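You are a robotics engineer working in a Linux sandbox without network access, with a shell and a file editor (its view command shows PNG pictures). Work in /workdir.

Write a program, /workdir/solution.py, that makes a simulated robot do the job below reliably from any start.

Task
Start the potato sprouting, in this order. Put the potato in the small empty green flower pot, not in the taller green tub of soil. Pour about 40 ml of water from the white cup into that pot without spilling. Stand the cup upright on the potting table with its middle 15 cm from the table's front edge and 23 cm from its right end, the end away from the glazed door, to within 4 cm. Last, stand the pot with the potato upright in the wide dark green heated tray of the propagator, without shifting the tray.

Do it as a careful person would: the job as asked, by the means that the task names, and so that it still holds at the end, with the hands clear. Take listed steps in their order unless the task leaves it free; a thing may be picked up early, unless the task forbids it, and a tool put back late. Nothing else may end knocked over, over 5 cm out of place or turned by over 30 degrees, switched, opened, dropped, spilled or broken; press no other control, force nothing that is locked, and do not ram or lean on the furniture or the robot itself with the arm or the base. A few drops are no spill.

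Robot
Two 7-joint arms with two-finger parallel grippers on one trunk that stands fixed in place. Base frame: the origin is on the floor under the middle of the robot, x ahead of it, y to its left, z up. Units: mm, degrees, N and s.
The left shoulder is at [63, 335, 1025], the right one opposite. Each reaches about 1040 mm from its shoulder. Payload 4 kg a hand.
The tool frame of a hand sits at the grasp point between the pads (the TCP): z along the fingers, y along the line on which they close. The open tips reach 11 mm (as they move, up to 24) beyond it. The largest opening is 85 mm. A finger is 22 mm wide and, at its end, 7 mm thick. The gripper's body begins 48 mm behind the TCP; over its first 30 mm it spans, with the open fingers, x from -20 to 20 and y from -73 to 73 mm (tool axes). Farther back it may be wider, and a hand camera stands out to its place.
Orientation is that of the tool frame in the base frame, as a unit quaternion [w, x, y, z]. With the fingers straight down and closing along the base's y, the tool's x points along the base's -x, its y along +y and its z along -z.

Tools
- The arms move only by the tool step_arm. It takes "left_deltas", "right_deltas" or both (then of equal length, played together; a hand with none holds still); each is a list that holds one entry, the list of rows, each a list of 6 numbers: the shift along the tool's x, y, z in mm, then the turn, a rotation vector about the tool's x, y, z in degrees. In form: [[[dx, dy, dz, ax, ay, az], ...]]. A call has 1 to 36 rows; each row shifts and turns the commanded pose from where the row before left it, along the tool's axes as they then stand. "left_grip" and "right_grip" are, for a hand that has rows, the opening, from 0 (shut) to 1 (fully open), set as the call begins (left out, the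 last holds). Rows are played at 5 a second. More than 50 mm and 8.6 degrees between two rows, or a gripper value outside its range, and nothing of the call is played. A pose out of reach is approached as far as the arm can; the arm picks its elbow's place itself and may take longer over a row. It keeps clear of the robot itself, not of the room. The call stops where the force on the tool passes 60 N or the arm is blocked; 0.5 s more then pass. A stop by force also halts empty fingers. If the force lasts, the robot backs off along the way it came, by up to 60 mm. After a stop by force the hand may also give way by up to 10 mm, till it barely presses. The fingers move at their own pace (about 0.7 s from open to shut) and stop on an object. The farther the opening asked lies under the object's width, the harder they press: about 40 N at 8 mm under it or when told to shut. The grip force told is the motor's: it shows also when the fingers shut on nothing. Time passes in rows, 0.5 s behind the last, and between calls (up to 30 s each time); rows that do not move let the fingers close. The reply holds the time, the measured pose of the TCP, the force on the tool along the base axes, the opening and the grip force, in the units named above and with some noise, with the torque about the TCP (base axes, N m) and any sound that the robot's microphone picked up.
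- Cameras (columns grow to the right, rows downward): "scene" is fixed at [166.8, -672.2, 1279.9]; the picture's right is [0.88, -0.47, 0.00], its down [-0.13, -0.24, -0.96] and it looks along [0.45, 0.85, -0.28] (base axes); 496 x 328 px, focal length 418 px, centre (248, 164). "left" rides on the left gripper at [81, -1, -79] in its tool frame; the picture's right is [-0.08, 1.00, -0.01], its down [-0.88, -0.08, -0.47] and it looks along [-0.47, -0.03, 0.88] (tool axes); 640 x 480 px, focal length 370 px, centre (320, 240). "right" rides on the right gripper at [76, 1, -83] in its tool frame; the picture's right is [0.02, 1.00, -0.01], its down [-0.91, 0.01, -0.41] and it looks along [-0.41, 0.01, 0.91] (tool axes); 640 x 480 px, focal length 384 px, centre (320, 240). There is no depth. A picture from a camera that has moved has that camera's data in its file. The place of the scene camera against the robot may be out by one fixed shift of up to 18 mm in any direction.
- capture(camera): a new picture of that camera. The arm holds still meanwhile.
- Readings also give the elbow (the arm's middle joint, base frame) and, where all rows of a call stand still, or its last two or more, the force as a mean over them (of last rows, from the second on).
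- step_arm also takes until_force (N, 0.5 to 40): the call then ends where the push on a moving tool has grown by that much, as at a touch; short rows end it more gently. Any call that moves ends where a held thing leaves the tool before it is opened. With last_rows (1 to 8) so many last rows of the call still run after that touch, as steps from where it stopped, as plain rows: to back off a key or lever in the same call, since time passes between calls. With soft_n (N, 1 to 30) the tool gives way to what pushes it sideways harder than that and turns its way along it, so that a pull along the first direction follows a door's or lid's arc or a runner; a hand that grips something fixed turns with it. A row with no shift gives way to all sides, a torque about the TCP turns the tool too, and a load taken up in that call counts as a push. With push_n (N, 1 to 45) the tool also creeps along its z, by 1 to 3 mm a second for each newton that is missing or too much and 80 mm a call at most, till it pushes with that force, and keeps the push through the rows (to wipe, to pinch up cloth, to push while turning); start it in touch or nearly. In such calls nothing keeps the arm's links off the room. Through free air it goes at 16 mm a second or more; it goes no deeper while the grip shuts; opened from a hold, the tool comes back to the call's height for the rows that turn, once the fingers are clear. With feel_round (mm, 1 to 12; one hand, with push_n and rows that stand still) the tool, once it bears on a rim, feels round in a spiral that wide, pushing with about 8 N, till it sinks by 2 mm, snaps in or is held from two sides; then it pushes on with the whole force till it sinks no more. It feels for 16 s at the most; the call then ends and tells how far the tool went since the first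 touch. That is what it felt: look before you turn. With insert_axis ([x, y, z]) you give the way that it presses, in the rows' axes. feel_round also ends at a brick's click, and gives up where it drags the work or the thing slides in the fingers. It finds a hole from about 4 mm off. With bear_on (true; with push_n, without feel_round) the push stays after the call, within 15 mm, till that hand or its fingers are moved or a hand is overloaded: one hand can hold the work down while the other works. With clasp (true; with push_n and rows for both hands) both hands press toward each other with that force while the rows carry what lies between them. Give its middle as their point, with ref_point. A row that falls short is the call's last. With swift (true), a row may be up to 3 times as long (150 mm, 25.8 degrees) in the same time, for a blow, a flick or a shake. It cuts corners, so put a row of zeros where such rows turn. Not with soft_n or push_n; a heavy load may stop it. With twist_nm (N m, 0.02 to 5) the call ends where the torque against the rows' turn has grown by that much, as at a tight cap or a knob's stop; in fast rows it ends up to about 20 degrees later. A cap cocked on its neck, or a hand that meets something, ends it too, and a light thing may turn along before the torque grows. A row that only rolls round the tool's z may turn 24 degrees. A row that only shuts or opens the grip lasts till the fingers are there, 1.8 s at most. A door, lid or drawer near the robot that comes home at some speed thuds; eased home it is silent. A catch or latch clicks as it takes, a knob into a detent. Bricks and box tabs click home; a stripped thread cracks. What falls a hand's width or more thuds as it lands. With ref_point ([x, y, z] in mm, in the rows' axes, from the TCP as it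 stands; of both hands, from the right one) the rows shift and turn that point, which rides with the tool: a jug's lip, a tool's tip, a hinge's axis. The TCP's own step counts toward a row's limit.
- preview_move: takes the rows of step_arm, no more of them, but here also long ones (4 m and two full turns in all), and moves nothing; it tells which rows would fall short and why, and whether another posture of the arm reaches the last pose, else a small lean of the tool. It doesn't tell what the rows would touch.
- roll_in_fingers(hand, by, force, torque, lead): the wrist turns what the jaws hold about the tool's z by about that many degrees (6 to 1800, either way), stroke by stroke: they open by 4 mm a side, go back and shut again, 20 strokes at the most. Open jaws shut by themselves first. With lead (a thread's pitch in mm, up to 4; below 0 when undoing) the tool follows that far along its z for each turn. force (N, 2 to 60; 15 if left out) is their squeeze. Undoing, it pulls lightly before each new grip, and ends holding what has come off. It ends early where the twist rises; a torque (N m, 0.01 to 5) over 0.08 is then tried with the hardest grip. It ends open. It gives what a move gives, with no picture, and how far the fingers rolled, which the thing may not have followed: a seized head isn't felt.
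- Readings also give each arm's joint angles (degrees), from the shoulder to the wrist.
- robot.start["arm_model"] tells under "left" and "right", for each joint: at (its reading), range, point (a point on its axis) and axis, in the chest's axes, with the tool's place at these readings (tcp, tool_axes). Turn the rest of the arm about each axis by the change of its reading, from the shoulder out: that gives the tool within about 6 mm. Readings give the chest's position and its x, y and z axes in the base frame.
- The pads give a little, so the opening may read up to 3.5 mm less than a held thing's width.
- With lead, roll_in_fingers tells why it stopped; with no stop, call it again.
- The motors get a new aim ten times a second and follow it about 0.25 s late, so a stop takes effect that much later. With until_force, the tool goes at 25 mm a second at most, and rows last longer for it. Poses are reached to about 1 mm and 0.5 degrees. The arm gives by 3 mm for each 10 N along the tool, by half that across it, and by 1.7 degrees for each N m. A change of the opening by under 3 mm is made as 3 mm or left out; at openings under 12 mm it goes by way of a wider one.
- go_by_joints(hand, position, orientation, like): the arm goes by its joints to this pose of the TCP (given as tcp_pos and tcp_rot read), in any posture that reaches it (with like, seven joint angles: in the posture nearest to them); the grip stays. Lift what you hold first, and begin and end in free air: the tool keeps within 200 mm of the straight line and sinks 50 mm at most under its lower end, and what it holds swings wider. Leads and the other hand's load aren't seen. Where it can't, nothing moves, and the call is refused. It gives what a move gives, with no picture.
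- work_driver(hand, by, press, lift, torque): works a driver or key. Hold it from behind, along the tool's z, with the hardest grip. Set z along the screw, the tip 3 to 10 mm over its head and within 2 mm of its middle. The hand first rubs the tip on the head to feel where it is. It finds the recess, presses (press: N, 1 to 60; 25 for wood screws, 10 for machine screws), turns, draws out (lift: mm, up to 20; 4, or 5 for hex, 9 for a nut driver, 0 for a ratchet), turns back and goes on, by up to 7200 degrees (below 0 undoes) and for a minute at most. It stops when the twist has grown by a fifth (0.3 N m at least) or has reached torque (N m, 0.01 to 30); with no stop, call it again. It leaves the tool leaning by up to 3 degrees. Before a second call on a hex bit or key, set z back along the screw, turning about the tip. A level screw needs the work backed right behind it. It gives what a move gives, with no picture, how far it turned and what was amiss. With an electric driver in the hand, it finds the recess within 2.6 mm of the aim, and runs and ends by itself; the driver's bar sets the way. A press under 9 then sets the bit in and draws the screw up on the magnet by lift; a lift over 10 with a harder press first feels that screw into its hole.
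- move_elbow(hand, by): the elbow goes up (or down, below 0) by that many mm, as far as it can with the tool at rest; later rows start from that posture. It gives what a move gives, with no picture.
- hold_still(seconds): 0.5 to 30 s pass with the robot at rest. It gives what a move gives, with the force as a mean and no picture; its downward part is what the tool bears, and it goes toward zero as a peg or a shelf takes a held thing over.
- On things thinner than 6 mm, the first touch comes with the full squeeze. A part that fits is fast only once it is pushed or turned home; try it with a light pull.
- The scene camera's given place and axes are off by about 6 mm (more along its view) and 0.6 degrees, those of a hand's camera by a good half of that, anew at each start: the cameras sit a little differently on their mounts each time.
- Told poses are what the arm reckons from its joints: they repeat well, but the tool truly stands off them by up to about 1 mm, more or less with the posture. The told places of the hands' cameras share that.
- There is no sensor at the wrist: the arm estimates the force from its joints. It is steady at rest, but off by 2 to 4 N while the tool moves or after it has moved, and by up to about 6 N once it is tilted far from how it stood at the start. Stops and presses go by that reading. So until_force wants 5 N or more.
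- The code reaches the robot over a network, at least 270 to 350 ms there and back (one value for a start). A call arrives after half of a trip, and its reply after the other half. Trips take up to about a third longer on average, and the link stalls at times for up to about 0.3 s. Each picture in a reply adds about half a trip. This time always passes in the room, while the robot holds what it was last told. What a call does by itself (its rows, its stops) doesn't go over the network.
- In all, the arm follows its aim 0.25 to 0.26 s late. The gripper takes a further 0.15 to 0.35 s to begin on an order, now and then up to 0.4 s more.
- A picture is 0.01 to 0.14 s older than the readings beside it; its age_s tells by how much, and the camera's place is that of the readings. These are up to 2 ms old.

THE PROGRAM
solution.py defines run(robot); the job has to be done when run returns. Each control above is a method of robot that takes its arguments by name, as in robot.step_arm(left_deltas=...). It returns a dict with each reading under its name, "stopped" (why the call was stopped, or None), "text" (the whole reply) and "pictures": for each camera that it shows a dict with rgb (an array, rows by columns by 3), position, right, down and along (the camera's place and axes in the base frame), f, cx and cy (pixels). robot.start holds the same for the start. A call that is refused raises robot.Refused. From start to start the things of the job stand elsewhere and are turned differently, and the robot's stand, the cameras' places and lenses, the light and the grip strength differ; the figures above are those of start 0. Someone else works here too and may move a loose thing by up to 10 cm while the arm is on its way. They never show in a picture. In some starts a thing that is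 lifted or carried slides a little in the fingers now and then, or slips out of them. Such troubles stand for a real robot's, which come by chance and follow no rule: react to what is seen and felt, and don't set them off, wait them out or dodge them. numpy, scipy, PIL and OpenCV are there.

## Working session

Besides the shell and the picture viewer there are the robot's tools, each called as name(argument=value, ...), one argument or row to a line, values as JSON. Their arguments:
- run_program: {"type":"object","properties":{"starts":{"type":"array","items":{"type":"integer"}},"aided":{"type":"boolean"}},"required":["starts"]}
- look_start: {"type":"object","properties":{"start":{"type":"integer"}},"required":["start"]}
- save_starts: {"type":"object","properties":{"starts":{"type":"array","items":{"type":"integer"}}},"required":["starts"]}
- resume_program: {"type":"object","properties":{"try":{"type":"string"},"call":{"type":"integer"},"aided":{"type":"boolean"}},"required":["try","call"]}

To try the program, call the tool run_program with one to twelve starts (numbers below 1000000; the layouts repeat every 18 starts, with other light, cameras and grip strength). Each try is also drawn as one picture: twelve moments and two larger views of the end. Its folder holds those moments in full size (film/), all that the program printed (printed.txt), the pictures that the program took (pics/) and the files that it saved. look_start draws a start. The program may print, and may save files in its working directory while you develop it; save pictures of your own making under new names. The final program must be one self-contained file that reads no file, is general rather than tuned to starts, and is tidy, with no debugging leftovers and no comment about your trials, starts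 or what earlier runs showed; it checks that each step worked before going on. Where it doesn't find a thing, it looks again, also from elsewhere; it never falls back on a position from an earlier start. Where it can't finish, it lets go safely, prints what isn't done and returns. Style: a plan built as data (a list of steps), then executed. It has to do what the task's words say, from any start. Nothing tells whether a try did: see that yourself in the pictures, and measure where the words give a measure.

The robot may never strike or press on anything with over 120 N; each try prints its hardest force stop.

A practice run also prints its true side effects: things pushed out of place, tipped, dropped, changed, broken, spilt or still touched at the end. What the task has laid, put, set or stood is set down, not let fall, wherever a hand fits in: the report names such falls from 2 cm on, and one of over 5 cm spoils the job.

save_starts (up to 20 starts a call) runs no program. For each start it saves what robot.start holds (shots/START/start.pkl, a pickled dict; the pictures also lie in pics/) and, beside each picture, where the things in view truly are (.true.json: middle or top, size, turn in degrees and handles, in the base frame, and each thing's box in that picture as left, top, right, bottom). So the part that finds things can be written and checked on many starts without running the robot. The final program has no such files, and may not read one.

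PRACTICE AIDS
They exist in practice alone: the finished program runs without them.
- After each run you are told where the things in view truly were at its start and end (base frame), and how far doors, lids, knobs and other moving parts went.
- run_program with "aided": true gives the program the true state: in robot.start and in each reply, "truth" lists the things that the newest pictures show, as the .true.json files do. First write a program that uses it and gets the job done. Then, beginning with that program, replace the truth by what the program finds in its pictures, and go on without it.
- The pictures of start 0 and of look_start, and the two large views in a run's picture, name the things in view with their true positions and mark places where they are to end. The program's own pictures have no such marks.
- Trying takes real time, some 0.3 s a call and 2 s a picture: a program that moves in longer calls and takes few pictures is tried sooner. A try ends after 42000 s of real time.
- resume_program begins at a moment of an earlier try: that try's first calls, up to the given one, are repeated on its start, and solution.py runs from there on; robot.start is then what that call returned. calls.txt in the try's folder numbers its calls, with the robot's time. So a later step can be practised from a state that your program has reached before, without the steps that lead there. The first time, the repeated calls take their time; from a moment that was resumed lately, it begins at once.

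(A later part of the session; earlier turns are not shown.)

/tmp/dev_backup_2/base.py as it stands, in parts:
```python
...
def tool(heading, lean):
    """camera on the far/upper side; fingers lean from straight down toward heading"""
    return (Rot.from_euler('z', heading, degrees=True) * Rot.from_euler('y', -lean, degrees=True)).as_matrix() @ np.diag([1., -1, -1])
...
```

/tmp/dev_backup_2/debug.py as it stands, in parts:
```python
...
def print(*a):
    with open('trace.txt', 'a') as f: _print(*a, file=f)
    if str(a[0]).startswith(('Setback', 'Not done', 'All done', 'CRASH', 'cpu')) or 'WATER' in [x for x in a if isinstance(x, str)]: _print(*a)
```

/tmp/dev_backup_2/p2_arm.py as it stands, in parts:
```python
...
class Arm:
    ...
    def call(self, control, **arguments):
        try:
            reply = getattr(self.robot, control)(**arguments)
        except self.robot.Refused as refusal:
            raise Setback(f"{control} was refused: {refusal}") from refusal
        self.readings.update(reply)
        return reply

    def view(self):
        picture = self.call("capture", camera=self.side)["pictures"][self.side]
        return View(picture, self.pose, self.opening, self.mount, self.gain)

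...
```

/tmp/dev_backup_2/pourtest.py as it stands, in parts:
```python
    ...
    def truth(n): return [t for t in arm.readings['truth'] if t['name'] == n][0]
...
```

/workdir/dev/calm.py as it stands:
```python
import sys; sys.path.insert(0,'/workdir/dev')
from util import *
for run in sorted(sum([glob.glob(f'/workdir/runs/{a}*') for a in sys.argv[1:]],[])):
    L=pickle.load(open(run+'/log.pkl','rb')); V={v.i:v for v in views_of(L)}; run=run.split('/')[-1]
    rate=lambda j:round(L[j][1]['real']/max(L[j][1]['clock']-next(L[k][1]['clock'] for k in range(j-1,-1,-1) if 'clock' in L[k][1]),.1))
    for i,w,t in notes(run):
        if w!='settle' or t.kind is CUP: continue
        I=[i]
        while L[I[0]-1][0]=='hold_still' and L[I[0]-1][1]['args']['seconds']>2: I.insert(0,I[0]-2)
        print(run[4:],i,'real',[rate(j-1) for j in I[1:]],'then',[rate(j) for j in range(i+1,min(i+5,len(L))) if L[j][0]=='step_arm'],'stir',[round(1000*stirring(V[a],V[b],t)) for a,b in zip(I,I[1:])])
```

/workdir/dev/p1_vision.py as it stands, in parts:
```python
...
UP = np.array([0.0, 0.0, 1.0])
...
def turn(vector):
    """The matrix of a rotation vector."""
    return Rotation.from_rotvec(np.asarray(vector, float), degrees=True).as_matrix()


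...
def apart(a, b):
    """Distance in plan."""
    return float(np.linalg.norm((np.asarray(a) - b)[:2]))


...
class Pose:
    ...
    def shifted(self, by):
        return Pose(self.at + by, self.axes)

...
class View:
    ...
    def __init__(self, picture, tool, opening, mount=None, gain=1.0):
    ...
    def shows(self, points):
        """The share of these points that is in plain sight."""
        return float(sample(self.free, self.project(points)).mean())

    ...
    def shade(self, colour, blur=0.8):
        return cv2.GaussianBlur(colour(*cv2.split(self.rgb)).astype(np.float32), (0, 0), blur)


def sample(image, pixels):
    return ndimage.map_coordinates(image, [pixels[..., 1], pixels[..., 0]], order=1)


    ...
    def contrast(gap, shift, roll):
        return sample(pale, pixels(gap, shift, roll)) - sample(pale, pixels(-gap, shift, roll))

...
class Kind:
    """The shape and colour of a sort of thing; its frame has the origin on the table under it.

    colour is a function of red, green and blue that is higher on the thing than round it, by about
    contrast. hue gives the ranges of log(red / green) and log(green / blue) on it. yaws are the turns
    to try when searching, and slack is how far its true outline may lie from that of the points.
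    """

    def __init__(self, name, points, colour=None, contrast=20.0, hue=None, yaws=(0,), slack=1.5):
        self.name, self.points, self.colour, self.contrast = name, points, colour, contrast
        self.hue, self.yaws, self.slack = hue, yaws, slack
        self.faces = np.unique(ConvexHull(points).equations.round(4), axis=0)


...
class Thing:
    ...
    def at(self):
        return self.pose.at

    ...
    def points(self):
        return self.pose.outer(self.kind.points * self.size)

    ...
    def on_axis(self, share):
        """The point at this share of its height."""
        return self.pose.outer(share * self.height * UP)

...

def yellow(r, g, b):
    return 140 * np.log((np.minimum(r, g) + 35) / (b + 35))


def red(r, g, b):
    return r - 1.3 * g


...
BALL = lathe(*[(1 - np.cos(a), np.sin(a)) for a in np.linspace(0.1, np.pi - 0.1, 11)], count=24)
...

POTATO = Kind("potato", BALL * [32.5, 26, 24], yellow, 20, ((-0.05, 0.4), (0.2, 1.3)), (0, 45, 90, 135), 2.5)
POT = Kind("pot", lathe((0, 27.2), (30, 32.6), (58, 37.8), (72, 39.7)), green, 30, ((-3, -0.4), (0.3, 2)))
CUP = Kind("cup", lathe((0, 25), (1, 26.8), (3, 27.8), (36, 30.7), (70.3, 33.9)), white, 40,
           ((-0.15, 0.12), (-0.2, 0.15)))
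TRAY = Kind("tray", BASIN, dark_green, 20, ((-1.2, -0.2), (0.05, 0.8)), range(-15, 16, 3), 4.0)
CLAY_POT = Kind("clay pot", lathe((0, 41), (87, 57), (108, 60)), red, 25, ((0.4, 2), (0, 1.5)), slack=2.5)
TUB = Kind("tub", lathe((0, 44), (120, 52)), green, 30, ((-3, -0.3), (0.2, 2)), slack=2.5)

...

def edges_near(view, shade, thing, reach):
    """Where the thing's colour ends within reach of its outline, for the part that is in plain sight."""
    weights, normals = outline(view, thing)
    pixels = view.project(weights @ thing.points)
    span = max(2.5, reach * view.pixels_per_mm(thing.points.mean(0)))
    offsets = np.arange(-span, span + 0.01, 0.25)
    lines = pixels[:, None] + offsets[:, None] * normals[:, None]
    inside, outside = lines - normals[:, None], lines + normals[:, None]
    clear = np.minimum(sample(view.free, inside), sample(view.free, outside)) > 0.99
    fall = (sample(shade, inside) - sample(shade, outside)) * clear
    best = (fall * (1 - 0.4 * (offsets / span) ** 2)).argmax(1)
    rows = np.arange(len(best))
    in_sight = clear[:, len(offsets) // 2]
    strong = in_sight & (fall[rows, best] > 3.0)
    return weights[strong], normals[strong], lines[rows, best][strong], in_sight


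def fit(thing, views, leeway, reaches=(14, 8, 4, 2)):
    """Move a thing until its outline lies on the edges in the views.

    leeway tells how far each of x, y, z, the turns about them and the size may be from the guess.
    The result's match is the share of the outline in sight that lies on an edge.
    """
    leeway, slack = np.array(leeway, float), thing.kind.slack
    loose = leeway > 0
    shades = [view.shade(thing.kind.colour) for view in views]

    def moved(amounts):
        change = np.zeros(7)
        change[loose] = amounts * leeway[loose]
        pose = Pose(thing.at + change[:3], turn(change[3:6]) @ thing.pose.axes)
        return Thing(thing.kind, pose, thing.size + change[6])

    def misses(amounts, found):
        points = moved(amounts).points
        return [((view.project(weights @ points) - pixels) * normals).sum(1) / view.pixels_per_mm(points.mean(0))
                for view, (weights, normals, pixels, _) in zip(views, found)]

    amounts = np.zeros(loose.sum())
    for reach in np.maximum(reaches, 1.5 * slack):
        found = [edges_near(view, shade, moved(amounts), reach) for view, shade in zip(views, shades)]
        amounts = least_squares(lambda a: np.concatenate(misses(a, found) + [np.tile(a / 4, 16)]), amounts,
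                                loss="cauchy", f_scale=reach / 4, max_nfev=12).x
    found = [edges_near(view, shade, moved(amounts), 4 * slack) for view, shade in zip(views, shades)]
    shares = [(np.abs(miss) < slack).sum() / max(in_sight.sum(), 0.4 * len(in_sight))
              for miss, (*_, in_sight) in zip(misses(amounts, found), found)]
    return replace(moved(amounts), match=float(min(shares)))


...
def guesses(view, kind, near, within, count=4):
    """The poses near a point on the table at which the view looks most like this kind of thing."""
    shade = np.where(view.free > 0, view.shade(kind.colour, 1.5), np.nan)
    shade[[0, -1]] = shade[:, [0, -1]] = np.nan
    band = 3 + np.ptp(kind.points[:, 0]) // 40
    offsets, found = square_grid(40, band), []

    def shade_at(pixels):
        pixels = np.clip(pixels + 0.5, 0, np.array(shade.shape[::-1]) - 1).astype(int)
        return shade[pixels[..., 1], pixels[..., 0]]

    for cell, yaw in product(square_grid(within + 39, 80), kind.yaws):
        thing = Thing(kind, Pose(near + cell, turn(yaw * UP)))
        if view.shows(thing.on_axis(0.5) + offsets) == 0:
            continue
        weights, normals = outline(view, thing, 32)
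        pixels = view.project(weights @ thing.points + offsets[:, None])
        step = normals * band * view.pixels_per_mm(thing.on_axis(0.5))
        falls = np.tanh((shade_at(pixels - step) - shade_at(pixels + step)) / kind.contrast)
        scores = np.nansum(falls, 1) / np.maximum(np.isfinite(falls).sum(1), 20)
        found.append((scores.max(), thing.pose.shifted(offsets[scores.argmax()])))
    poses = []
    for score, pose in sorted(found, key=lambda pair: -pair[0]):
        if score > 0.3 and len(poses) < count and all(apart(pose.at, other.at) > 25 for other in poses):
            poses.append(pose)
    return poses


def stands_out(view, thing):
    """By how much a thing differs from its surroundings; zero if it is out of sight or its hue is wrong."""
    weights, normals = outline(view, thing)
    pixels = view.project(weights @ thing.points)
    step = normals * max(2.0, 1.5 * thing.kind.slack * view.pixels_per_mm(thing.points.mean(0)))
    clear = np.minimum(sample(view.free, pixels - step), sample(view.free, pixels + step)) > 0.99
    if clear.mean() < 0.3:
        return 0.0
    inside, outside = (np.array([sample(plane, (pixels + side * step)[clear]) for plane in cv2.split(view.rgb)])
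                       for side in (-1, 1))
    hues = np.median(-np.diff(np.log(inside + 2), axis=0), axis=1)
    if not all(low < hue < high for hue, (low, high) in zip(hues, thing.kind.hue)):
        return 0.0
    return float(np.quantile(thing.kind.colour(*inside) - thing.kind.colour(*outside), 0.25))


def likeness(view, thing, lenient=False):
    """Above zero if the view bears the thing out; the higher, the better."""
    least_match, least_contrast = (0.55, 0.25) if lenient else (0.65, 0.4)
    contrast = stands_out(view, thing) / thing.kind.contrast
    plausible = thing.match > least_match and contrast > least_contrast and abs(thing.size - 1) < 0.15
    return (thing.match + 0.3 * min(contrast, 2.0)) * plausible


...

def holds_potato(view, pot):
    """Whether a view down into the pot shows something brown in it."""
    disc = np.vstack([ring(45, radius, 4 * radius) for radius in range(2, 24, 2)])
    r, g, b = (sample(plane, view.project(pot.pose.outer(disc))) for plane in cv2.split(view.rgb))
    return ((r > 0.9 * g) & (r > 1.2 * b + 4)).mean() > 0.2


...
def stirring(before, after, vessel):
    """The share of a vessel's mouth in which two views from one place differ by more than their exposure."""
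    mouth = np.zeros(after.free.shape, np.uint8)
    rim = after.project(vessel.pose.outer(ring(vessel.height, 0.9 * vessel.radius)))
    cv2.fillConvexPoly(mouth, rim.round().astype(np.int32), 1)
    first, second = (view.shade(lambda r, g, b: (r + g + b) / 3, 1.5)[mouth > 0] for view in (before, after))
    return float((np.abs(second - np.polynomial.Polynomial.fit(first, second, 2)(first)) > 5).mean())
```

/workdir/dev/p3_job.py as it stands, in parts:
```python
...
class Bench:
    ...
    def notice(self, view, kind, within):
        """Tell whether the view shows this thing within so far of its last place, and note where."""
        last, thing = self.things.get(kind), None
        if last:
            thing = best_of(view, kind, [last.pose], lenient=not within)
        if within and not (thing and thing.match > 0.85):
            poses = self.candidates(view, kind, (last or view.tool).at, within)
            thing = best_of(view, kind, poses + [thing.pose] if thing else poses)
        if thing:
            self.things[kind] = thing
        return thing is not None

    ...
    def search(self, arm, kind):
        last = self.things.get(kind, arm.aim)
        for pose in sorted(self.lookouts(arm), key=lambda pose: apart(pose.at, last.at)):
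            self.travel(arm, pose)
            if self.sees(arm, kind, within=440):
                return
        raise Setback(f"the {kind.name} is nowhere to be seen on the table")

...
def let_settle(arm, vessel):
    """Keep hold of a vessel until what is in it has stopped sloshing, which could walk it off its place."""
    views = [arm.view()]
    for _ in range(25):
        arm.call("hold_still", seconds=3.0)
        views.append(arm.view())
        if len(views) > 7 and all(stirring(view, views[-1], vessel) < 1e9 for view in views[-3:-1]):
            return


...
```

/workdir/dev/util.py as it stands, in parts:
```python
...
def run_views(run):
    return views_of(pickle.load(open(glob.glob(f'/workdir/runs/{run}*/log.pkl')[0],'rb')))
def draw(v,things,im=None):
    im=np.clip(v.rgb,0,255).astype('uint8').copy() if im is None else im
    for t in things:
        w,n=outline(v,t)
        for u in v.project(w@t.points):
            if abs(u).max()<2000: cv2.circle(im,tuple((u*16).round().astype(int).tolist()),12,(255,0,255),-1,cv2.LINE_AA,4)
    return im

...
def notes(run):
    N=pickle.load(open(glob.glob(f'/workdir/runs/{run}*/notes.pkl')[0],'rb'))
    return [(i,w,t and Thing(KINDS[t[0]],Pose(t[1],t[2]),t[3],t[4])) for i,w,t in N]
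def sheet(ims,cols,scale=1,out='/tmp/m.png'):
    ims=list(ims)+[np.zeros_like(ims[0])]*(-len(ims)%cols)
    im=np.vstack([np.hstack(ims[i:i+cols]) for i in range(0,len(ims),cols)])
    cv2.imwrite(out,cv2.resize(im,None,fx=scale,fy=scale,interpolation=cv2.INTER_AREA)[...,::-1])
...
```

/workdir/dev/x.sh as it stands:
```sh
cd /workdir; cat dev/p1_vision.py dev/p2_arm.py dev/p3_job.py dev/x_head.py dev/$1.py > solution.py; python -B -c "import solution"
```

View /tmp/m.png

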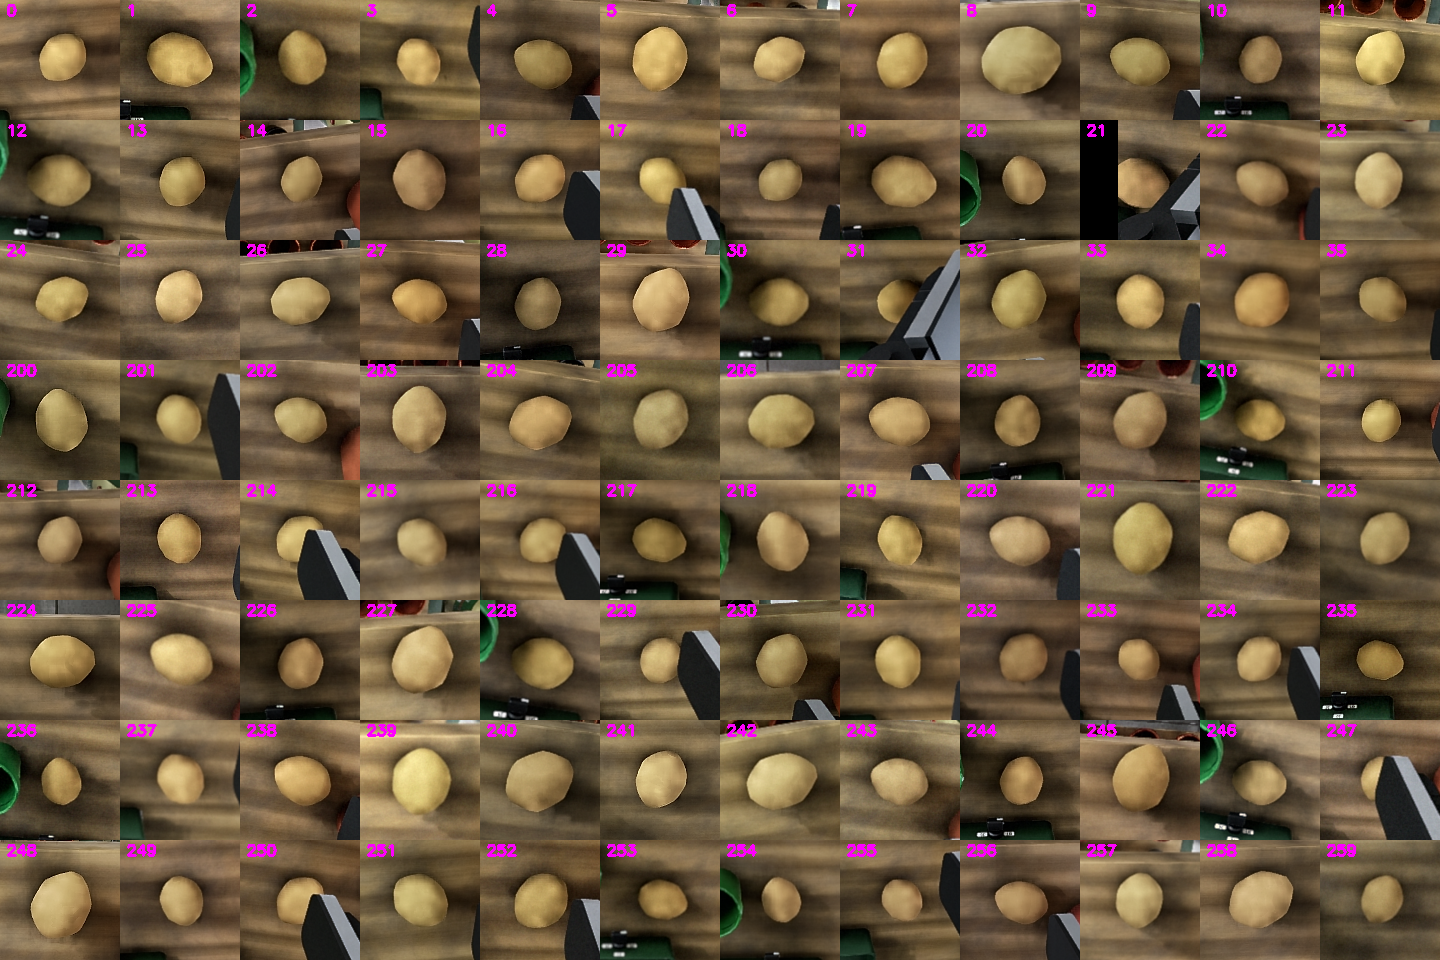

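```bash
cd /workdir; cat > /tmp/b.py <<'E'
import sys; sys.path.insert(0,'/workdir/dev')
from util import *
import os
D=[]; seen=set()
for run in sorted(glob.glob('/workdir/runs/0[123]*'),reverse=True):
    name=run.split('/')[-1]
    if not os.path.exists(run+'/notes.pkl') or name[4:] in seen: continue
    try: V=run_views(name); N=notes(name)
    except Exception as e: continue
    if not any(w=='survey' for i,w,t in N): continue
    seen.add(name[4:]); n=0
    for v in V:
        t=v.truth.get('potato'); p=v.truth.get('nursery pot')
        if v.hand!='left' or not t or v.i==0: continue
        c=np.array(t['centre'])
        if p and apart(c,p['centre'])<20 and c[2]<p['centre'][2]+15: break
        z=[u.truth['potting table top']['top'][2] for u in V if 'potting table top' in u.truth][0]
        if c[2]>z+30: 
            held=[h for i,w,h in N if i==v.i and w=='load']
            if not held: continue
            th=held[0]; cat='held'
        else:
            th=Thing(POTATO,Pose(np.r_[c[:2],z],turn(t['yaw']*UP))); d=np.linalg.norm(v.tool.at-c)
            cat='far' if d>140 else 'app' if d>80 else 'near' if d>40 else 'grasp'
        if v.shows(th.points)<0.4: continue
        v.rgb=v.rgb.astype(np.float16); v.free=v.free.astype(np.float16)
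        D.append((name,cat,v,th.pose,c)); n+=1
    print(name,n,end='; ')
for s,V in pickle.load(open('/tmp/shots.pkl','rb')).items():
    v=V['left']; t=v.truth['potato']; c=np.array(t['centre']); th=Thing(POTATO,Pose(np.r_[c[:2],v.truth['potting table top']['top'][2]],turn(t['yaw']*UP)))
    if v.shows(th.points)>0.8: v.free=v.free.astype(np.float16); D.append((str(s),'shot',v,th.pose,c))
pickle.dump(D,open('/tmp/potato.pkl','wb')); print(len(D))
E
time python /tmp/b.py; ls -la /tmp/potato.pkl; free -g | head -2
```

```text
038_start25 17; 038_start24 11; 038_start22 16; 038_start21 11; 038_start20 22; 038_start19 13; 038_start18 13; 038_start15 12; 037_start7 12; 037_start3 12; 037_start14 35; 037_start13 11; 037_start11 28; 037_start1 35; 035_start17 10; 035_start16 12; 035_start12 20; 035_start10 13; 034_start9 9; 034_start8 9; 034_start5 11; 015_start6 9; 015_start4 11; 010_start2 12;                total        used        free      shared  buff/cache   available
Mem:               3           0           1           0           1           3Traceback (most recent call last):
  File "/tmp/b.py", line 30, in <module>
    v=V['left']; t=v.truth['potato']; c=np.array(t['centre']); th=Thing(POTATO,Pose(np.r_[c[:2],v.truth['potting table top']['top'][2]],turn(t['yaw']*UP)))
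                                                                                                ~~~~~~~^^^^^^^^^^^^^^^^^^^^^
KeyError: 'potting table top'

real	0m16.339s
user	0m13.173s
sys	0m2.162s
ls: cannot access '/tmp/potato.pkl': No such file or directory
```

```bash
cd /workdir; python - <<'E'
s=open('/tmp/b.py').read()
s=s.replace("v.rgb=v.rgb.astype(np.float16); v.free=v.free.astype(np.float16)\n        D.append((name,cat,v,th.pose,c))","put(name,cat,v,th.pose,c)")
s=s.replace("v.free=v.free.astype(np.float16); D.append((str(s),'shot',v,th.pose,c))","put(str(s),'shot',v,th.pose,c)")
s=s.replace("v.truth['potting table top']['top'][2]],turn","v.truth['nursery pot']['foot_top_z'][0]],turn")
s=s.replace("pickle.dump(D,open('/tmp/potato.pkl','wb')); print(len(D))","")
s=s.replace("D=[]; seen=set()","""seen=set(); os.makedirs('/tmp/pv',exist_ok=True)
def put(name,cat,v,pose,c):
    v.rgb=v.rgb.astype(np.float16); v.free=v.free.astype(np.uint8); pickle.dump((name,cat,v,pose,c),open(f'/tmp/pv/{cat}_{name}_{v.i}.pkl','wb'))""")
open('/tmp/b.py','w').write(s)
E
python /tmp/b.py >/dev/null; ls /tmp/pv | cut -d_ -f1 | sort | uniq -c; df -h /tmp | tail -1
cat > /tmp/c.py <<'E'
import sys; sys.path.insert(0,'/workdir/dev')
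from util import *
import collections
def mk(k,a,c): return lambda r,g,b: c*np.log(np.maximum(np.minimum(r,g)-k*b,0)+a)
F={'old':yellow,'k1a10':mk(1,10,50),'k.8a10':mk(.8,10,55),'k.6a10':mk(.6,10,60),'k.8a25':mk(.8,25,75),'k.3a15':mk(.3,15,70)}
res=collections.defaultdict(list)
for f in sorted(glob.glob('/tmp/pv/*')):
    name,cat,v,pose,c=pickle.load(open(f,'rb')); v.rgb=v.rgb.astype(np.float32); v.free=v.free.astype(np.float32)
    for n,fn in F.items():
        POTATO.colour=fn
        if cat=='held': t=fit(Thing(POTATO,pose),[v],[12,12,12,0,0,0,0])
        else: t=fit(Thing(POTATO,pose.shifted([2,-2,0])),[v],[30,30,0,0,0,60,.03])
        res[cat,n].append((t.match,stands_out(v,t),np.linalg.norm((t.on_axis(.5)-c)[:2+(cat=='held')]),t.size,name[4:]+':'+str(v.i)))
for k in sorted(res):
    a=np.array([r[:4] for r in res[k]]); print(k,len(a),'match',np.sort(a[:,0])[:4],np.median(a[:,0]).round(2),'contr',np.sort(a[:,1])[:4].round(),np.median(a[:,1]).round(),'err',a[:,2].mean().round(1),a[:,2].max().round(1),'size',np.median(a[:,3]).round(3),res[k][a[:,0].argmin()][4],res[k][a[:,1].argmin()][4])
E
time python /tmp/c.py
```

```text
     65 app
    119 far
     72 grasp
     71 held
     37 near
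     90 shot
/dev/vda        252G  6.1G   76G   8% /
('app', 'k.3a15') 65 match [0.82 0.82 0.86 0.86] 0.92 contr [11. 14. 14. 15.] 24.0 err 1.2 2.7 size 1.006 start14:59 start25:20
('app', 'k.6a10') 65 match [0.82 0.83 0.83 0.86] 0.92 contr [17. 18. 18. 18.] 27.0 err 1.2 2.7 size 1.007 start25:24 start25:20
('app', 'k.8a10') 65 match [0.83 0.83 0.84 0.84] 0.96 contr [20. 20. 20. 20.] 29.0 err 1.2 2.7 size 1.008 start25:24 start14:59
('app', 'k.8a25') 65 match [0.81 0.86 0.87 0.87] 0.96 contr [20. 20. 21. 21.] 29.0 err 1.2 2.7 size 1.007 start25:24 start14:59
('app', 'k1a10') 65 match [0.77 0.8  0.82 0.82] 0.97 contr [23. 23. 23. 23.] 30.0 err 1.2 2.8 size 1.014 start25:24 start14:59
('app', 'old') 65 match [0.79 0.81 0.81 0.81] 0.97 contr [14. 15. 16. 16.] 22.0 err 1.4 3.3 size 1.028 start25:25 start3:18
('far', 'k.3a15') 119 match [0.76 0.76 0.76 0.79] 0.96 contr [2. 3. 3. 3.] 30.0 err 2.6 7.3 size 1.012 start11:8 start11:90
('far', 'k.6a10') 119 match [0.77 0.77 0.8  0.81] 0.97 contr [15. 15. 15. 16.] 30.0 err 2.5 7.4 size 1.013 start14:77 start22:14
('far', 'k.8a10') 119 match [0.83 0.83 0.84 0.87] 0.99 contr [14. 15. 15. 16.] 31.0 err 2.5 7.3 size 1.015 start8:4 start22:12
('far', 'k.8a25') 119 match [0.83 0.83 0.85 0.87] 0.99 contr [13. 14. 15. 16.] 32.0 err 2.5 7.3 size 1.014 start8:4 start22:12
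('far', 'k1a10') 119 match [0.8  0.85 0.86 0.89] 1.0 contr [12. 13. 14. 14.] 31.0 err 2.5 7.4 size 1.019 start8:4 start22:12
('far', 'old') 119 match [0.79 0.8  0.81 0.82] 0.98 contr [4. 5. 5. 5.] 17.0 err 3.0 9.0 size 1.05 start8:4 start22:22
('grasp', 'k.3a15') 72 match [0.53 0.56 0.58 0.58] 0.82 contr [-42. -36. -32. -31.] 0.0 err 1.8 9.8 size 0.99 start12:44 start12:44
('grasp', 'k.6a10') 72 match [0.53 0.54 0.6  0.66] 0.85 contr [-29. -22. -22. -20.] 7.0 err 1.4 7.8 size 0.999 start12:42 start12:44
('grasp', 'k.8a10') 72 match [0.68 0.69 0.69 0.7 ] 0.87 contr [-17. -13. -12. -11.] 12.0 err 1.3 3.5 size 1.0 start25:38 start12:44
('grasp', 'k.8a25') 72 match [0.6  0.67 0.67 0.7 ] 0.87 contr [-18. -13. -11. -11.] 12.0 err 1.3 3.4 size 1.0 start25:36 start12:44
('grasp', 'k1a10') 72 match [0.66 0.74 0.77 0.79] 0.91 contr [-3. -2. -1.  4.] 19.0 err 1.2 3.3 size 1.003 start12:44 start16:24
('grasp', 'old') 72 match [0.76 0.8  0.84 0.87] 0.97 contr [13. 14. 15. 15.] 23.0 err 1.1 3.1 size 1.007 start12:44 start15:24
('held', 'k.3a15') 71 match [0.49 0.49 0.51 0.53] 0.75 contr [-55. -51. -44. -32.] -1.0 err 4.3 21.8 size 1.0 start14:67 start12:46
('held', 'k.6a10') 71 match [0.54 0.55 0.57 0.58] 0.79 contr [-40. -24. -24. -14.] 18.0 err 3.8 19.0 size 1.0 start12:46 start12:46
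('held', 'k.8a10') 71 match [0.52 0.59 0.59 0.6 ] 0.84 contr [-26. -19. -16.  -9.] 34.0 err 3.5 18.8 size 1.0 start5:32 start12:46
('held', 'k.8a25') 71 match [0.6  0.62 0.63 0.65] 0.84 contr [-25. -18. -17. -10.] 29.0 err 3.5 19.3 size 1.0 start12:46 start12:46
('held', 'k1a10') 71 match [0.58 0.64 0.68 0.7 ] 0.91 contr [-10.  -9.  -5.  -2.] 50.0 err 2.9 9.3 size 1.0 start5:32 start12:26
('held', 'old') 71 match [0.7  0.7  0.75 0.77] 0.96 contr [12. 13. 14. 14.] 43.0 err 3.0 8.3 size 1.0 start24:32 start3:26
('near', 'k.3a15') 37 match [0.81 0.82 0.82 0.84] 0.94 contr [2. 2. 3. 3.] 20.0 err 1.0 2.3 size 1.005 start12:40 start14:20
('near', 'k.6a10') 37 match [0.83 0.86 0.86 0.88] 0.96 contr [10. 10. 11. 11.] 23.0 err 1.0 2.3 size 1.007 start12:40 start14:20
('near', 'k.8a10') 37 match [0.81 0.89 0.89 0.9 ] 0.97 contr [16. 16. 16. 16.] 26.0 err 1.0 2.3 size 1.008 start12:40 start14:20
('near', 'k.8a25') 37 match [0.83 0.88 0.88 0.9 ] 0.98 contr [16. 16. 16. 16.] 28.0 err 1.0 2.3 size 1.008 start12:40 start14:61
('near', 'k1a10') 37 match [0.82 0.9  0.9  0.9 ] 0.97 contr [20. 20. 22. 22.] 28.0 err 1.0 2.3 size 1.011 start12:40 start14:61
('near', 'old') 37 match [0.8  0.82 0.82 0.9 ] 0.99 contr [14. 15. 18. 18.] 23.0 err 1.0 2.4 size 1.021 start12:40 start3:20
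('shot', 'k.3a15') 90 match [0.82 0.9  0.9  0.92] 0.99 contr [15. 16. 20. 22.] 36.0 err 2.1 5.7 size 1.017 :245 :245
('shot', 'k.6a10') 90 match [0.83 0.91 0.92 0.94] 1.0 contr [17. 19. 20. 21.] 33.0 err 2.1 5.6 size 1.018 :245 :215
('shot', 'k.8a10') 90 match [0.86 0.94 0.95 0.96] 1.0 contr [18. 21. 21. 22.] 31.0 err 2.1 5.5 size 1.019 :245 :215
('shot', 'k.8a25') 90 match [0.86 0.93 0.94 0.95] 1.0 contr [19. 22. 23. 23.] 33.0 err 2.1 5.5 size 1.018 :245 :215
('shot', 'k1a10') 90 match [0.91 0.94 0.96 0.98] 1.0 contr [18. 19. 19. 19.] 29.0 err 2.1 5.4 size 1.023 :245 :243
('shot', 'old') 90 match [0.77 0.79 0.83 0.83] 0.98 contr [-3.  1.  2.  3.] 13.0 err 2.6 7.8 size 1.069 :205 :242
real	1m7.707s
user	1m6.642s
sys	0m0.475s
```

```bash
cd /workdir; cp -r dev /tmp/dev_backup_3; python - <<'E'
p='dev/p1_vision.py'; s=open(p).read()
def rep(a,b,n=1):
    global s
    assert s.count(a)>=1,(a,s.count(a))
    s=s.replace(a,b)
rep('''    colour is a function of red, green and blue that is higher on the thing than round it, by about
    contrast. hue gives the ranges of log(red / green) and log(green / blue) on it. yaws are the turns
    to try when searching, and slack is how far its true outline may lie from that of the points.
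''','''    colours are functions of red, green and blue, one of which is higher on the thing than round it, by
    about contrast. hue gives the ranges of log(red / green) and log(green / blue) on it. yaws are the
    turns to try when searching, and slack is how far its true outline may lie from that of the points.
''')
rep('''def __init__(self, name, points, colour=None, contrast=20.0, hue=None, yaws=(0,), slack=1.5):
        self.name, self.points, self.colour, self.contrast = name, points, colour, contrast''','''def __init__(self, name, points, colours=(), contrast=20.0, hue=None, yaws=(0,), slack=1.5):
        self.name, self.points, self.colours, self.contrast = name, points, colours, contrast''')
rep('''def yellow(r, g, b):
    return 140 * np.log((np.minimum(r, g) + 35) / (b + 35))
''','''def yellow(r, g, b):
    return 50 * np.log(np.maximum(np.minimum(r, g) - b, 0) + 10)


def shaded_yellow(r, g, b):
    return 140 * np.log((np.minimum(r, g) + 35) / (b + 35))
''')
rep('''POTATO = Kind("potato", BALL * [32.5, 26, 24], yellow, 20, ((-0.05, 0.4), (0.2, 1.3)), (0, 45, 90, 135), 2.5)''','''POTATO = Kind("potato", BALL * [32.5, 26, 24], [yellow, shaded_yellow], 20, ((-0.05, 0.4), (0.2, 1.3)),
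              (0, 45, 90, 135), 2.5)''')
rep('(72, 39.7)), green, 30','(72, 39.7)), [green], 30'); rep('white, 40,','[white], 40,'); rep('BASIN, dark_green,','BASIN, [dark_green],'); rep('60)), red,','60)), [red],'); rep('52)), green,','52)), [green],')
rep('def edges_near(view, shade, thing, reach):','def edges_near(view, shades, thing, reach):')
rep('''    fall = (sample(shade, inside) - sample(shade, outside)) * clear
''','''    fall = np.max([sample(shade, inside) - sample(shade, outside) for shade in shades], 0) * clear
''')
rep('''    shades = [view.shade(thing.kind.colour) for view in views]
''','''    shaded = [(view, [view.shade(colour) for colour in thing.kind.colours]) for view in views]
''')
rep('''[edges_near(view, shade, moved(amounts), reach) for view, shade in zip(views, shades)]''','''[edges_near(view, shades, moved(amounts), reach) for view, shades in shaded]''')
rep('''[edges_near(view, shade, moved(amounts), 4 * slack) for view, shade in zip(views, shades)]''','''[edges_near(view, shades, moved(amounts), 4 * slack) for view, shades in shaded]''')
rep('''    shade = np.where(view.free > 0, view.shade(kind.colour, 1.5), np.nan)
    shade[[0, -1]] = shade[:, [0, -1]] = np.nan
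''','''    shades = np.array([view.shade(colour, 1.5) for colour in kind.colours])
    shades[:, view.free == 0] = shades[:, [0, -1]] = shades[:, :, [0, -1]] = np.nan
''')
rep('''    def shade_at(pixels):
        pixels = np.clip(pixels + 0.5, 0, np.array(shade.shape[::-1]) - 1).astype(int)
        return shade[pixels[..., 1], pixels[..., 0]]
''','''    def shades_at(pixels):
        pixels = np.clip(pixels + 0.5, 0, np.array(view.free.shape[::-1]) - 1).astype(int)
        return shades[:, pixels[..., 1], pixels[..., 0]]
''')
rep('''np.tanh((shade_at(pixels - step) - shade_at(pixels + step)) / kind.contrast)''','''np.tanh((shades_at(pixels - step) - shades_at(pixels + step)).max(0) / kind.contrast)''')
rep('''    return float(np.quantile(thing.kind.colour(*inside) - thing.kind.colour(*outside), 0.25))''','''    return float(np.quantile(np.max([colour(*inside) - colour(*outside) for colour in thing.kind.colours], 0), 0.25))''')
open(p,'w').write(s)
E
cat > /tmp/c.py <<'E'
import sys; sys.path.insert(0,'/workdir/dev')
from util import *
import collections
res=collections.defaultdict(list); FP=[]
for f in sorted(glob.glob('/tmp/pv/*')):
    name,cat,v,pose,c=pickle.load(open(f,'rb')); v.rgb=v.rgb.astype(np.float32); v.free=v.free.astype(np.float32)
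    if cat=='held': t=fit(Thing(POTATO,pose),[v],[12,12,12,0,0,0,0])
    else: t=fit(Thing(POTATO,pose.shifted([2,-2,0])),[v],[30,30,0,0,0,60,.03])
    res[cat].append((t.match,stands_out(v,t),np.linalg.norm((t.on_axis(.5)-c)[:2+(cat=='held')]),t.size,name[4:]+':'+str(v.i)))
    if cat in('far','shot'):
        G=[p for p in guesses(v,POTATO,np.r_[585,130,pose.at[2]],360) if p.at[0]>440]
        T=[fit(Thing(POTATO,p),[v],[30,30,0,0,0,60,.03]) for p in G]
        rank=[i for i,t in enumerate(T) if apart(t.at,c)<10 and likeness(v,t)>0]
        if rank[:1]!=[0]: print(f[8:],'rank',rank,round(v.shows(Thing(POTATO,pose).points),2))
        FP+=[(round(t.match,2),round(stands_out(v,t)),np.round(t.at[:2]).tolist(),round(t.size,2),f[8:]) for t in T if apart(t.at,c)>10 and stands_out(v,t)>5]
print(*sorted(FP)[::-1][:14],sep='\n')
for k in sorted(res):
    a=np.array([r[:4] for r in res[k]]); print(k,len(a),'match',np.sort(a[:,0])[:4],np.median(a[:,0]).round(2),'contr',np.sort(a[:,1])[:4].round(),np.median(a[:,1]).round(),'err',a[:,2].mean().round(1),a[:,2].max().round(1),'size',np.median(a[:,3]).round(3),res[k][a[:,0].argmin()][4],res[k][a[:,1].argmin()][4])
E
time python /tmp/c.py
```

```text
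far_010_start2_6.pkl rank [1] 0.48
far_034_start5_4.pkl rank [] 1.0
far_034_start8_4.pkl rank [] 1.0
far_034_start8_6.pkl rank [] 0.53
far_037_start11_12.pkl rank [] 1.0
far_037_start11_14.pkl rank [] 1.0
far_037_start11_4.pkl rank [] 0.48
far_037_start11_43.pkl rank [] 0.4
far_037_start11_59.pkl rank [] 0.43
far_037_start11_6.pkl rank [] 0.43
far_037_start11_60.pkl rank [] 0.43
far_037_start11_8.pkl rank [] 1.0
far_037_start11_89.pkl rank [] 0.43
far_037_start11_90.pkl rank [] 0.43
shot_11_11.pkl rank [] 1.0
shot_203_203.pkl rank [] 1.0
shot_206_206.pkl rank [] 1.0
shot_209_209.pkl rank [] 1.0
shot_221_221.pkl rank [] 1.0
shot_224_224.pkl rank [] 1.0
shot_227_227.pkl rank [] 1.0
shot_239_239.pkl rank [] 1.0
shot_23_23.pkl rank [] 1.0
shot_242_242.pkl rank [] 1.0
shot_245_245.pkl rank [] 1.0
shot_257_257.pkl rank [] 1.0
shot_25_25.pkl rank [] 1.0
shot_26_26.pkl rank [] 1.0
shot_29_29.pkl rank [] 1.0
shot_5_5.pkl rank [] 1.0
shot_8_8.pkl rank [] 1.0
(0.72, 12, [565.0, -135.0], np.float64(0.96), 'shot_27_27.pkl')
(0.69, 8, [579.0, -62.0], np.float64(1.02), 'shot_233_233.pkl')
(0.68, 10, [535.0, -6.0], np.float64(1.06), 'shot_23_23.pkl')
(0.66, 10, [611.0, -4.0], np.float64(0.8), 'shot_201_201.pkl')
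(0.65, 7, [578.0, 7.0], np.float64(0.95), 'shot_239_239.pkl')
(0.65, 6, [863.0, -150.0], np.float64(0.97), 'far_037_start1_12.pkl')
(0.65, 6, [863.0, -150.0], np.float64(0.97), 'far_037_start14_12.pkl')
(0.64, 14, [522.0, -49.0], np.float64(1.0), 'shot_242_242.pkl')
(0.64, 7, [841.0, -226.0], np.float64(0.84), 'far_038_start24_14.pkl')
(0.64, 7, [598.0, 28.0], np.float64(0.9), 'shot_212_212.pkl')
(0.64, 7, [576.0, 5.0], np.float64(0.97), 'shot_257_257.pkl')
(0.64, 5, [566.0, -129.0], np.float64(0.97), 'shot_243_243.pkl')
(0.62, 12, [566.0, -132.0], np.float64(1.0), 'shot_9_9.pkl')
(0.62, 7, [577.0, -41.0], np.float64(1.08), 'far_038_start19_12.pkl')
app 65 match [0.79 0.79 0.8  0.81] 0.97 contr [24. 24. 25. 25.] 31.0 err 1.2 2.7 size 1.014 start14:92 start14:56
far 119 match [0.8  0.84 0.86 0.88] 1.0 contr [13. 13. 14. 14.] 32.0 err 2.5 7.4 size 1.02 start8:4 start22:36
grasp 72 match [0.77 0.84 0.84 0.86] 0.97 contr [15. 16. 17. 17.] 26.0 err 1.1 3.2 size 1.005 start12:44 start18:24
held 71 match [0.7  0.74 0.75 0.78] 0.95 contr [14. 15. 16. 17.] 52.0 err 2.8 8.9 size 1.0 start24:32 start16:26
near 37 match [0.82 0.9  0.9  0.9 ] 0.98 contr [25. 25. 25. 25.] 30.0 err 1.0 2.3 size 1.011 start12:40 start15:20
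shot 90 match [0.91 0.97 0.98 0.99] 1.0 contr [18. 19. 19. 19.] 29.0 err 2.1 5.3 size 1.024 :245 :243
real	2m26.051s
user	2m21.836s
sys	0m2.866s
```

```bash
cd /workdir; cat > /tmp/d.py <<'E'
import sys; sys.path.insert(0,'/workdir/dev')
from util import *
ims=[]
for f in 'shot_27_27 shot_233_233 shot_23_23 far_037_start1_12 far_037_start11_12 far_037_start11_43'.split():
    name,cat,v,pose,c=pickle.load(open(f'/tmp/pv/{f}.pkl','rb')); v.rgb=v.rgb.astype(np.float32); v.free=v.free.astype(np.float32)
    G=guesses(v,POTATO,np.r_[585,130,pose.at[2]],360)
    T=[fit(Thing(POTATO,p),[v],[30,30,0,0,0,60,.03]) for p in G]
    print(f,c,[(np.round(t.at[:2]).tolist(),round(t.match,2),round(stands_out(v,t))) for t in T]); ims.append(draw(v,[t for t in T if t.match>.6]))
sheet(ims,3,.7)
E
python /tmp/d.py
```

```text
shot_27_27 [489. 250. 920.] [([489.0, 250.0], 1.0, 29), ([565.0, -135.0], 0.72, 12), ([371.0, 227.0], 0.56, 10), ([605.0, -217.0], 0.38, 2)]
shot_233_233 [502. 297. 928.] [([501.0, 295.0], 1.0, 24), ([343.0, 268.0], 0.46, 11), ([397.0, 492.0], 0.58, 0), ([579.0, -62.0], 0.69, 8)]
shot_23_23 [432. 265. 927.] [([432.0, 263.0], 1.0, 24), ([535.0, -6.0], 0.68, 10), ([346.0, 286.0], 0.66, 6), ([348.0, 243.0], 0.64, 6)]
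far_037_start1_12 [452. 319. 918.] [([454.0, 318.0], 1.0, 28), ([863.0, -150.0], 0.65, 6), ([448.0, 71.0], 0.18, 0), ([426.0, 467.0], 0.31, 0)]
far_037_start11_12 [417. 239. 913.] [([419.0, 242.0], 0.98, 32), ([415.0, 22.0], 0.67, 8), ([556.0, -94.0], 0.56, 6), ([433.0, 482.0], 0.39, 2)]
far_037_start11_43 [418. 237. 913.] [([480.0, 66.0], 0.56, 0), ([419.0, 237.0], 0.86, 36), ([560.0, 64.0], 0.44, 3), ([419.0, 112.0], 0.39, 0)]
```

View /tmp/m.png

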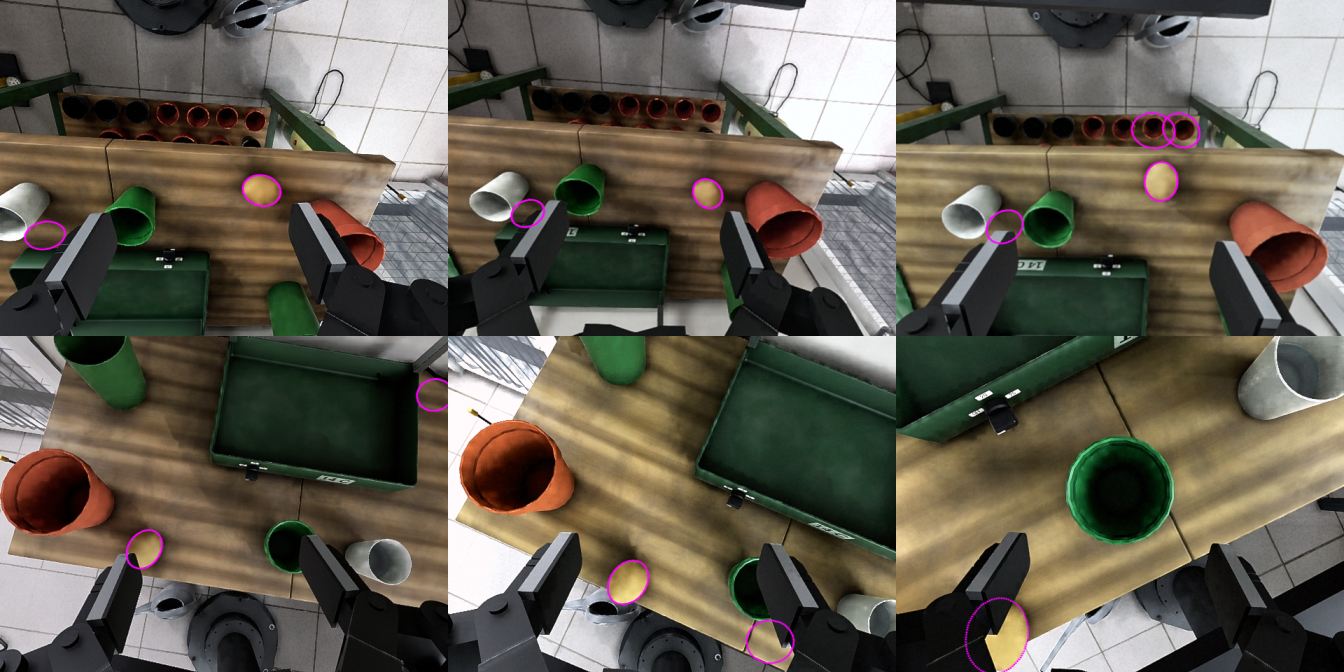

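```bash
cd /workdir; cat runs/03[5-8]*/trace.txt | grep ' see ' | python -c "
import sys,re,collections,numpy as np
R=collections.defaultdict(list); C={'potato':20,'pot':30,'cup':40}
for l in sys.stdin:
    m=re.search(r'see (\w+) \((.*)\)',l)
    if m: a=eval(m.group(2)); R[m.group(1)].append((round(a[2]+.3*min(2,a[3]/C[m.group(1)]),2),a[2],a[3]))
for k in R: print(k,len(R[k]),sorted(R[k])[:12])
"; grep -h -A6 'survey' runs/03[78]*/trace.txt | grep -c . ; grep -hE '^    (tray|tub|clay)' runs/03[5-8]*/trace.txt | awk '{print $1,$NF}' | sort | uniq -c | sort -k2,2 -k3,3n | awk '{printf "%s %s x%s; ",$2,$3,$1}'
```

```text
pot 295 [(0.88, 0.75, 13), (0.9, 0.73, 17), (0.9, 0.77, 13), (0.94, 0.79, 15), (0.96, 0.79, 17), (1.0, 0.76, 24), (1.0, 0.77, 23), (1.0, 0.8, 20), (1.01, 0.79, 22), (1.02, 0.82, 20), (1.04, 0.85, 19), (1.05, 0.83, 22)]
potato 152 [(0.9, 0.69, 14), (0.93, 0.69, 16), (0.93, 0.69, 16), (0.95, 0.73, 15), (0.96, 0.72, 16), (0.99, 0.75, 16), (1.0, 0.73, 18), (1.07, 0.79, 19), (1.1, 0.71, 26), (1.1, 0.74, 24), (1.14, 0.84, 20), (1.14, 0.9, 16)]
cup 113 [(1.11, 0.95, 21), (1.11, 0.95, 22), (1.12, 0.92, 27), (1.12, 0.96, 22), (1.13, 0.95, 24), (1.14, 1.0, 19), (1.15, 0.98, 22), (1.16, 0.97, 25), (1.17, 0.98, 25), (1.18, 0.98, 27), (1.19, 1.0, 25), (1.2, 0.98, 29)]
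143
clay 1.0 x26; tray 0.85 x2; tray 0.88 x2; tray 0.89 x2; tray 0.9 x1; tray 0.91 x3; tray 0.92 x3; tray 0.93 x3; tray 0.94 x3; tray 0.95 x4; tray 0.96 x2; tray 0.97 x1; tub 0.97 x2; tub 1.0 x23; 
```

```bash
cd /workdir; cat > /tmp/ed.py <<'E'
class Ed:
    def __init__(s,p): s.p='/workdir/dev/'+p; s.t=open(s.p).read()
    def __call__(s,a,b,n=1):
        assert s.t.count(a)==n,(a,s.t.count(a)); s.t=s.t.replace(a,b); open(s.p,'w').write(s.t)
E
python - <<'E'
import sys; sys.path.insert(0,'/tmp')
from ed import Ed
rep=Ed('p1_vision.py')
a=rep.t.index('def likeness'); b=rep.t.index('def holds_potato')
rep(rep.t[a:b],'''def likeness(view, thing, expected=None):
    """Above zero if the view bears the thing out, which takes less where it was expected; higher is better."""
    least_match, least_score = (0.55, 0.65) if expected and apart(thing.at, expected.at) < 8 else (0.65, 0.86)
    contrast = stands_out(view, thing) / thing.kind.contrast
    score = thing.match + 0.3 * min(contrast, 2.0)
    plausible = thing.match > least_match and contrast > 0.25 and abs(thing.size - 1) < 0.15
    return score if plausible and score > least_score else 0.0


def best_of(view, kind, poses, expected=None):
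    """The upright thing of this kind that the view shows at about one of these poses, or None."""
    leeway = [30, 30, 0, 0, 0, 60 * (len(kind.yaws) > 1), 0.03]
    things = [fit(Thing(kind, pose), [view], leeway) for pose in poses]
    best = max(things, key=lambda thing: likeness(view, thing, expected), default=None)
    return best if best and likeness(view, best, expected) else None


''')
rep('[yellow, shaded_yellow], 20,','[yellow, shaded_yellow], 30,')
rep('(72, 39.7)), [green], 30','(72, 39.7)), [green], 26')
rep=Ed('p3_job.py')
rep('[last.pose], lenient=not within)','[last.pose], last)')
rep('poses + [thing.pose] if thing else poses)','poses + [thing.pose] if thing else poses, last)')
rep('''    views = [arm.view()]
    for _ in range(25):
        arm.call("hold_still", seconds=3.0)
        views.append(arm.view())
        if len(views) > 7 and all(stirring(view, views[-1], vessel) < 1e9 for view in views[-3:-1]):
            return
''','''    views = [arm.view()]
    for _ in range(30):
        arm.call("hold_still", seconds=3.0)
        views.append(arm.view())
        if len(views) > 2 and all(stirring(view, views[-1], vessel) < 0.025 for view in views[-3:-1]):
            return
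''')
E
sed -i "s/if w!='settle' or t.kind is CUP: continue/if w!='settle': continue/; s/print(run\[4:\],i,/print(run[4:],t.kind.name,i,/" dev/calm.py; python dev/calm.py 038; sed -i 's/if p.at\[0\]>440/if p.at[0]>390/' /tmp/c.py; sed -i 's/and stands_out(v,t)>5\]/and likeness(v,t)]/' /tmp/c.py; python /tmp/c.py | head -12
```

```text
start15 pot 90 real [13, 16, 13, 12, 11, 10, 12] then [12, 14, 2] stir [110, 62, 48, 42, 49, 68, 77]
start15 cup 116 real [1, 1, 1, 1, 1, 1, 1] then [1, 1, 1] stir [1, 0, 0, 0, 0, 0, 0]
start15 pot 154 real [1, 2, 1, 2, 2, 1, 2] then [2, 1] stir [2, 2, 9, 2, 1, 0, 3]
start18 pot 89 real [16, 18, 5, 2, 2, 2, 2] then [1, 2, 1] stir [42, 59, 145, 5, 6, 3, 4]
start18 cup 115 real [1, 1, 1, 1, 1, 1, 1] then [1, 1, 1] stir [0, 0, 0, 3, 4, 0, 0]
start18 pot 153 real [2, 2, 2, 2, 2, 2, 2] then [2, 1] stir [0, 0, 1, 0, 0, 1, 0]
start19 pot 88 real [15, 17, 14, 13, 11, 10, 11] then [9, 2, 2] stir [197, 202, 150, 147, 112, 92, 110]
start19 cup 114 real [2, 2, 2, 1, 1, 1, 1] then [1, 1, 1] stir [0, 1, 1, 0, 0, 0, 0]
start19 pot 152 real [1, 2, 2, 1, 2, 2, 1] then [1, 1] stir [1, 2, 1, 9, 1, 1, 1]
start20 pot 113 real [2, 2, 2, 2, 2, 2, 2] then [2, 2, 2] stir [21, 9, 18, 2, 1, 4, 2]
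start20 cup 139 real [2, 2, 2, 2, 1, 2, 1] then [1, 1, 1] stir [1, 12, 12, 1, 0, 0, 1]
start20 pot 177 real [2, 2, 2, 2, 2, 2, 2] then [2, 1] stir [9, 0, 0, 0, 0, 0, 0]
start21 pot 89 real [4, 2, 2, 2, 2, 2, 2] then [2, 2, 1] stir [202, 96, 138, 8, 16, 4, 5]
start21 cup 115 real [1, 1, 1, 1, 1, 1, 1] then [1, 1, 1] stir [8, 0, 22, 0, 0, 0, 0]
start21 pot 153 real [2, 2, 2, 2, 2, 2, 2] then [2, 2] stir [13, 5, 14, 1, 4, 3, 2]
start24 pot 88 real [2, 2, 2, 2, 2, 2, 2] then [2, 2, 1] stir [15, 11, 16, 2, 2, 2, 1]
start24 cup 114 real [1, 2, 2, 1, 1, 1, 1] then [1, 1, 1] stir [1, 6, 1, 0, 2, 0, 0]
start24 pot 152 real [2, 2, 2, 2, 2, 2, 2] then [2, 1] stir [3, 0, 1, 9, 0, 0, 0]
start25 pot 103 real [15, 18, 14, 13, 5, 2, 2] then [2, 2, 2] stir [141, 56, 59, 43, 146, 9, 7]
start25 cup 129 real [1, 1, 1, 1, 2, 2, 2] then [1, 2, 1] stir [76, 1, 6, 65, 6, 24, 144]
start25 pot 167 real [2, 2, 2, 2, 2, 2, 2] then [2, 1] stir [2, 1, 9, 0, 0, 0, 0]
far_034_start8_4.pkl rank [] 1.0
far_034_start8_6.pkl rank [] 0.53
far_038_start18_10.pkl rank [1] 0.47
shot_206_206.pkl rank [] 1.0
shot_224_224.pkl rank [] 1.0
shot_242_242.pkl rank [] 1.0
shot_26_26.pkl rank [] 1.0
shot_8_8.pkl rank [] 1.0
(0.83, 12, [625.0, -213.0], np.float64(1.0), 'shot_238_238.pkl')
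app 65 match [0.79 0.79 0.8  0.81] 0.97 contr [24. 24. 25. 25.] 31.0 err 1.2 2.7 size 1.014 start14:92 start14:56
far 119 match [0.8  0.84 0.86 0.88] 1.0 contr [13. 13. 14. 14.] 32.0 err 2.5 7.4 size 1.02 start8:4 start22:36
grasp 72 match [0.77 0.84 0.84 0.86] 0.97 contr [15. 16. 17. 17.] 26.0 err 1.1 3.2 size 1.005 start12:44 start18:24
```

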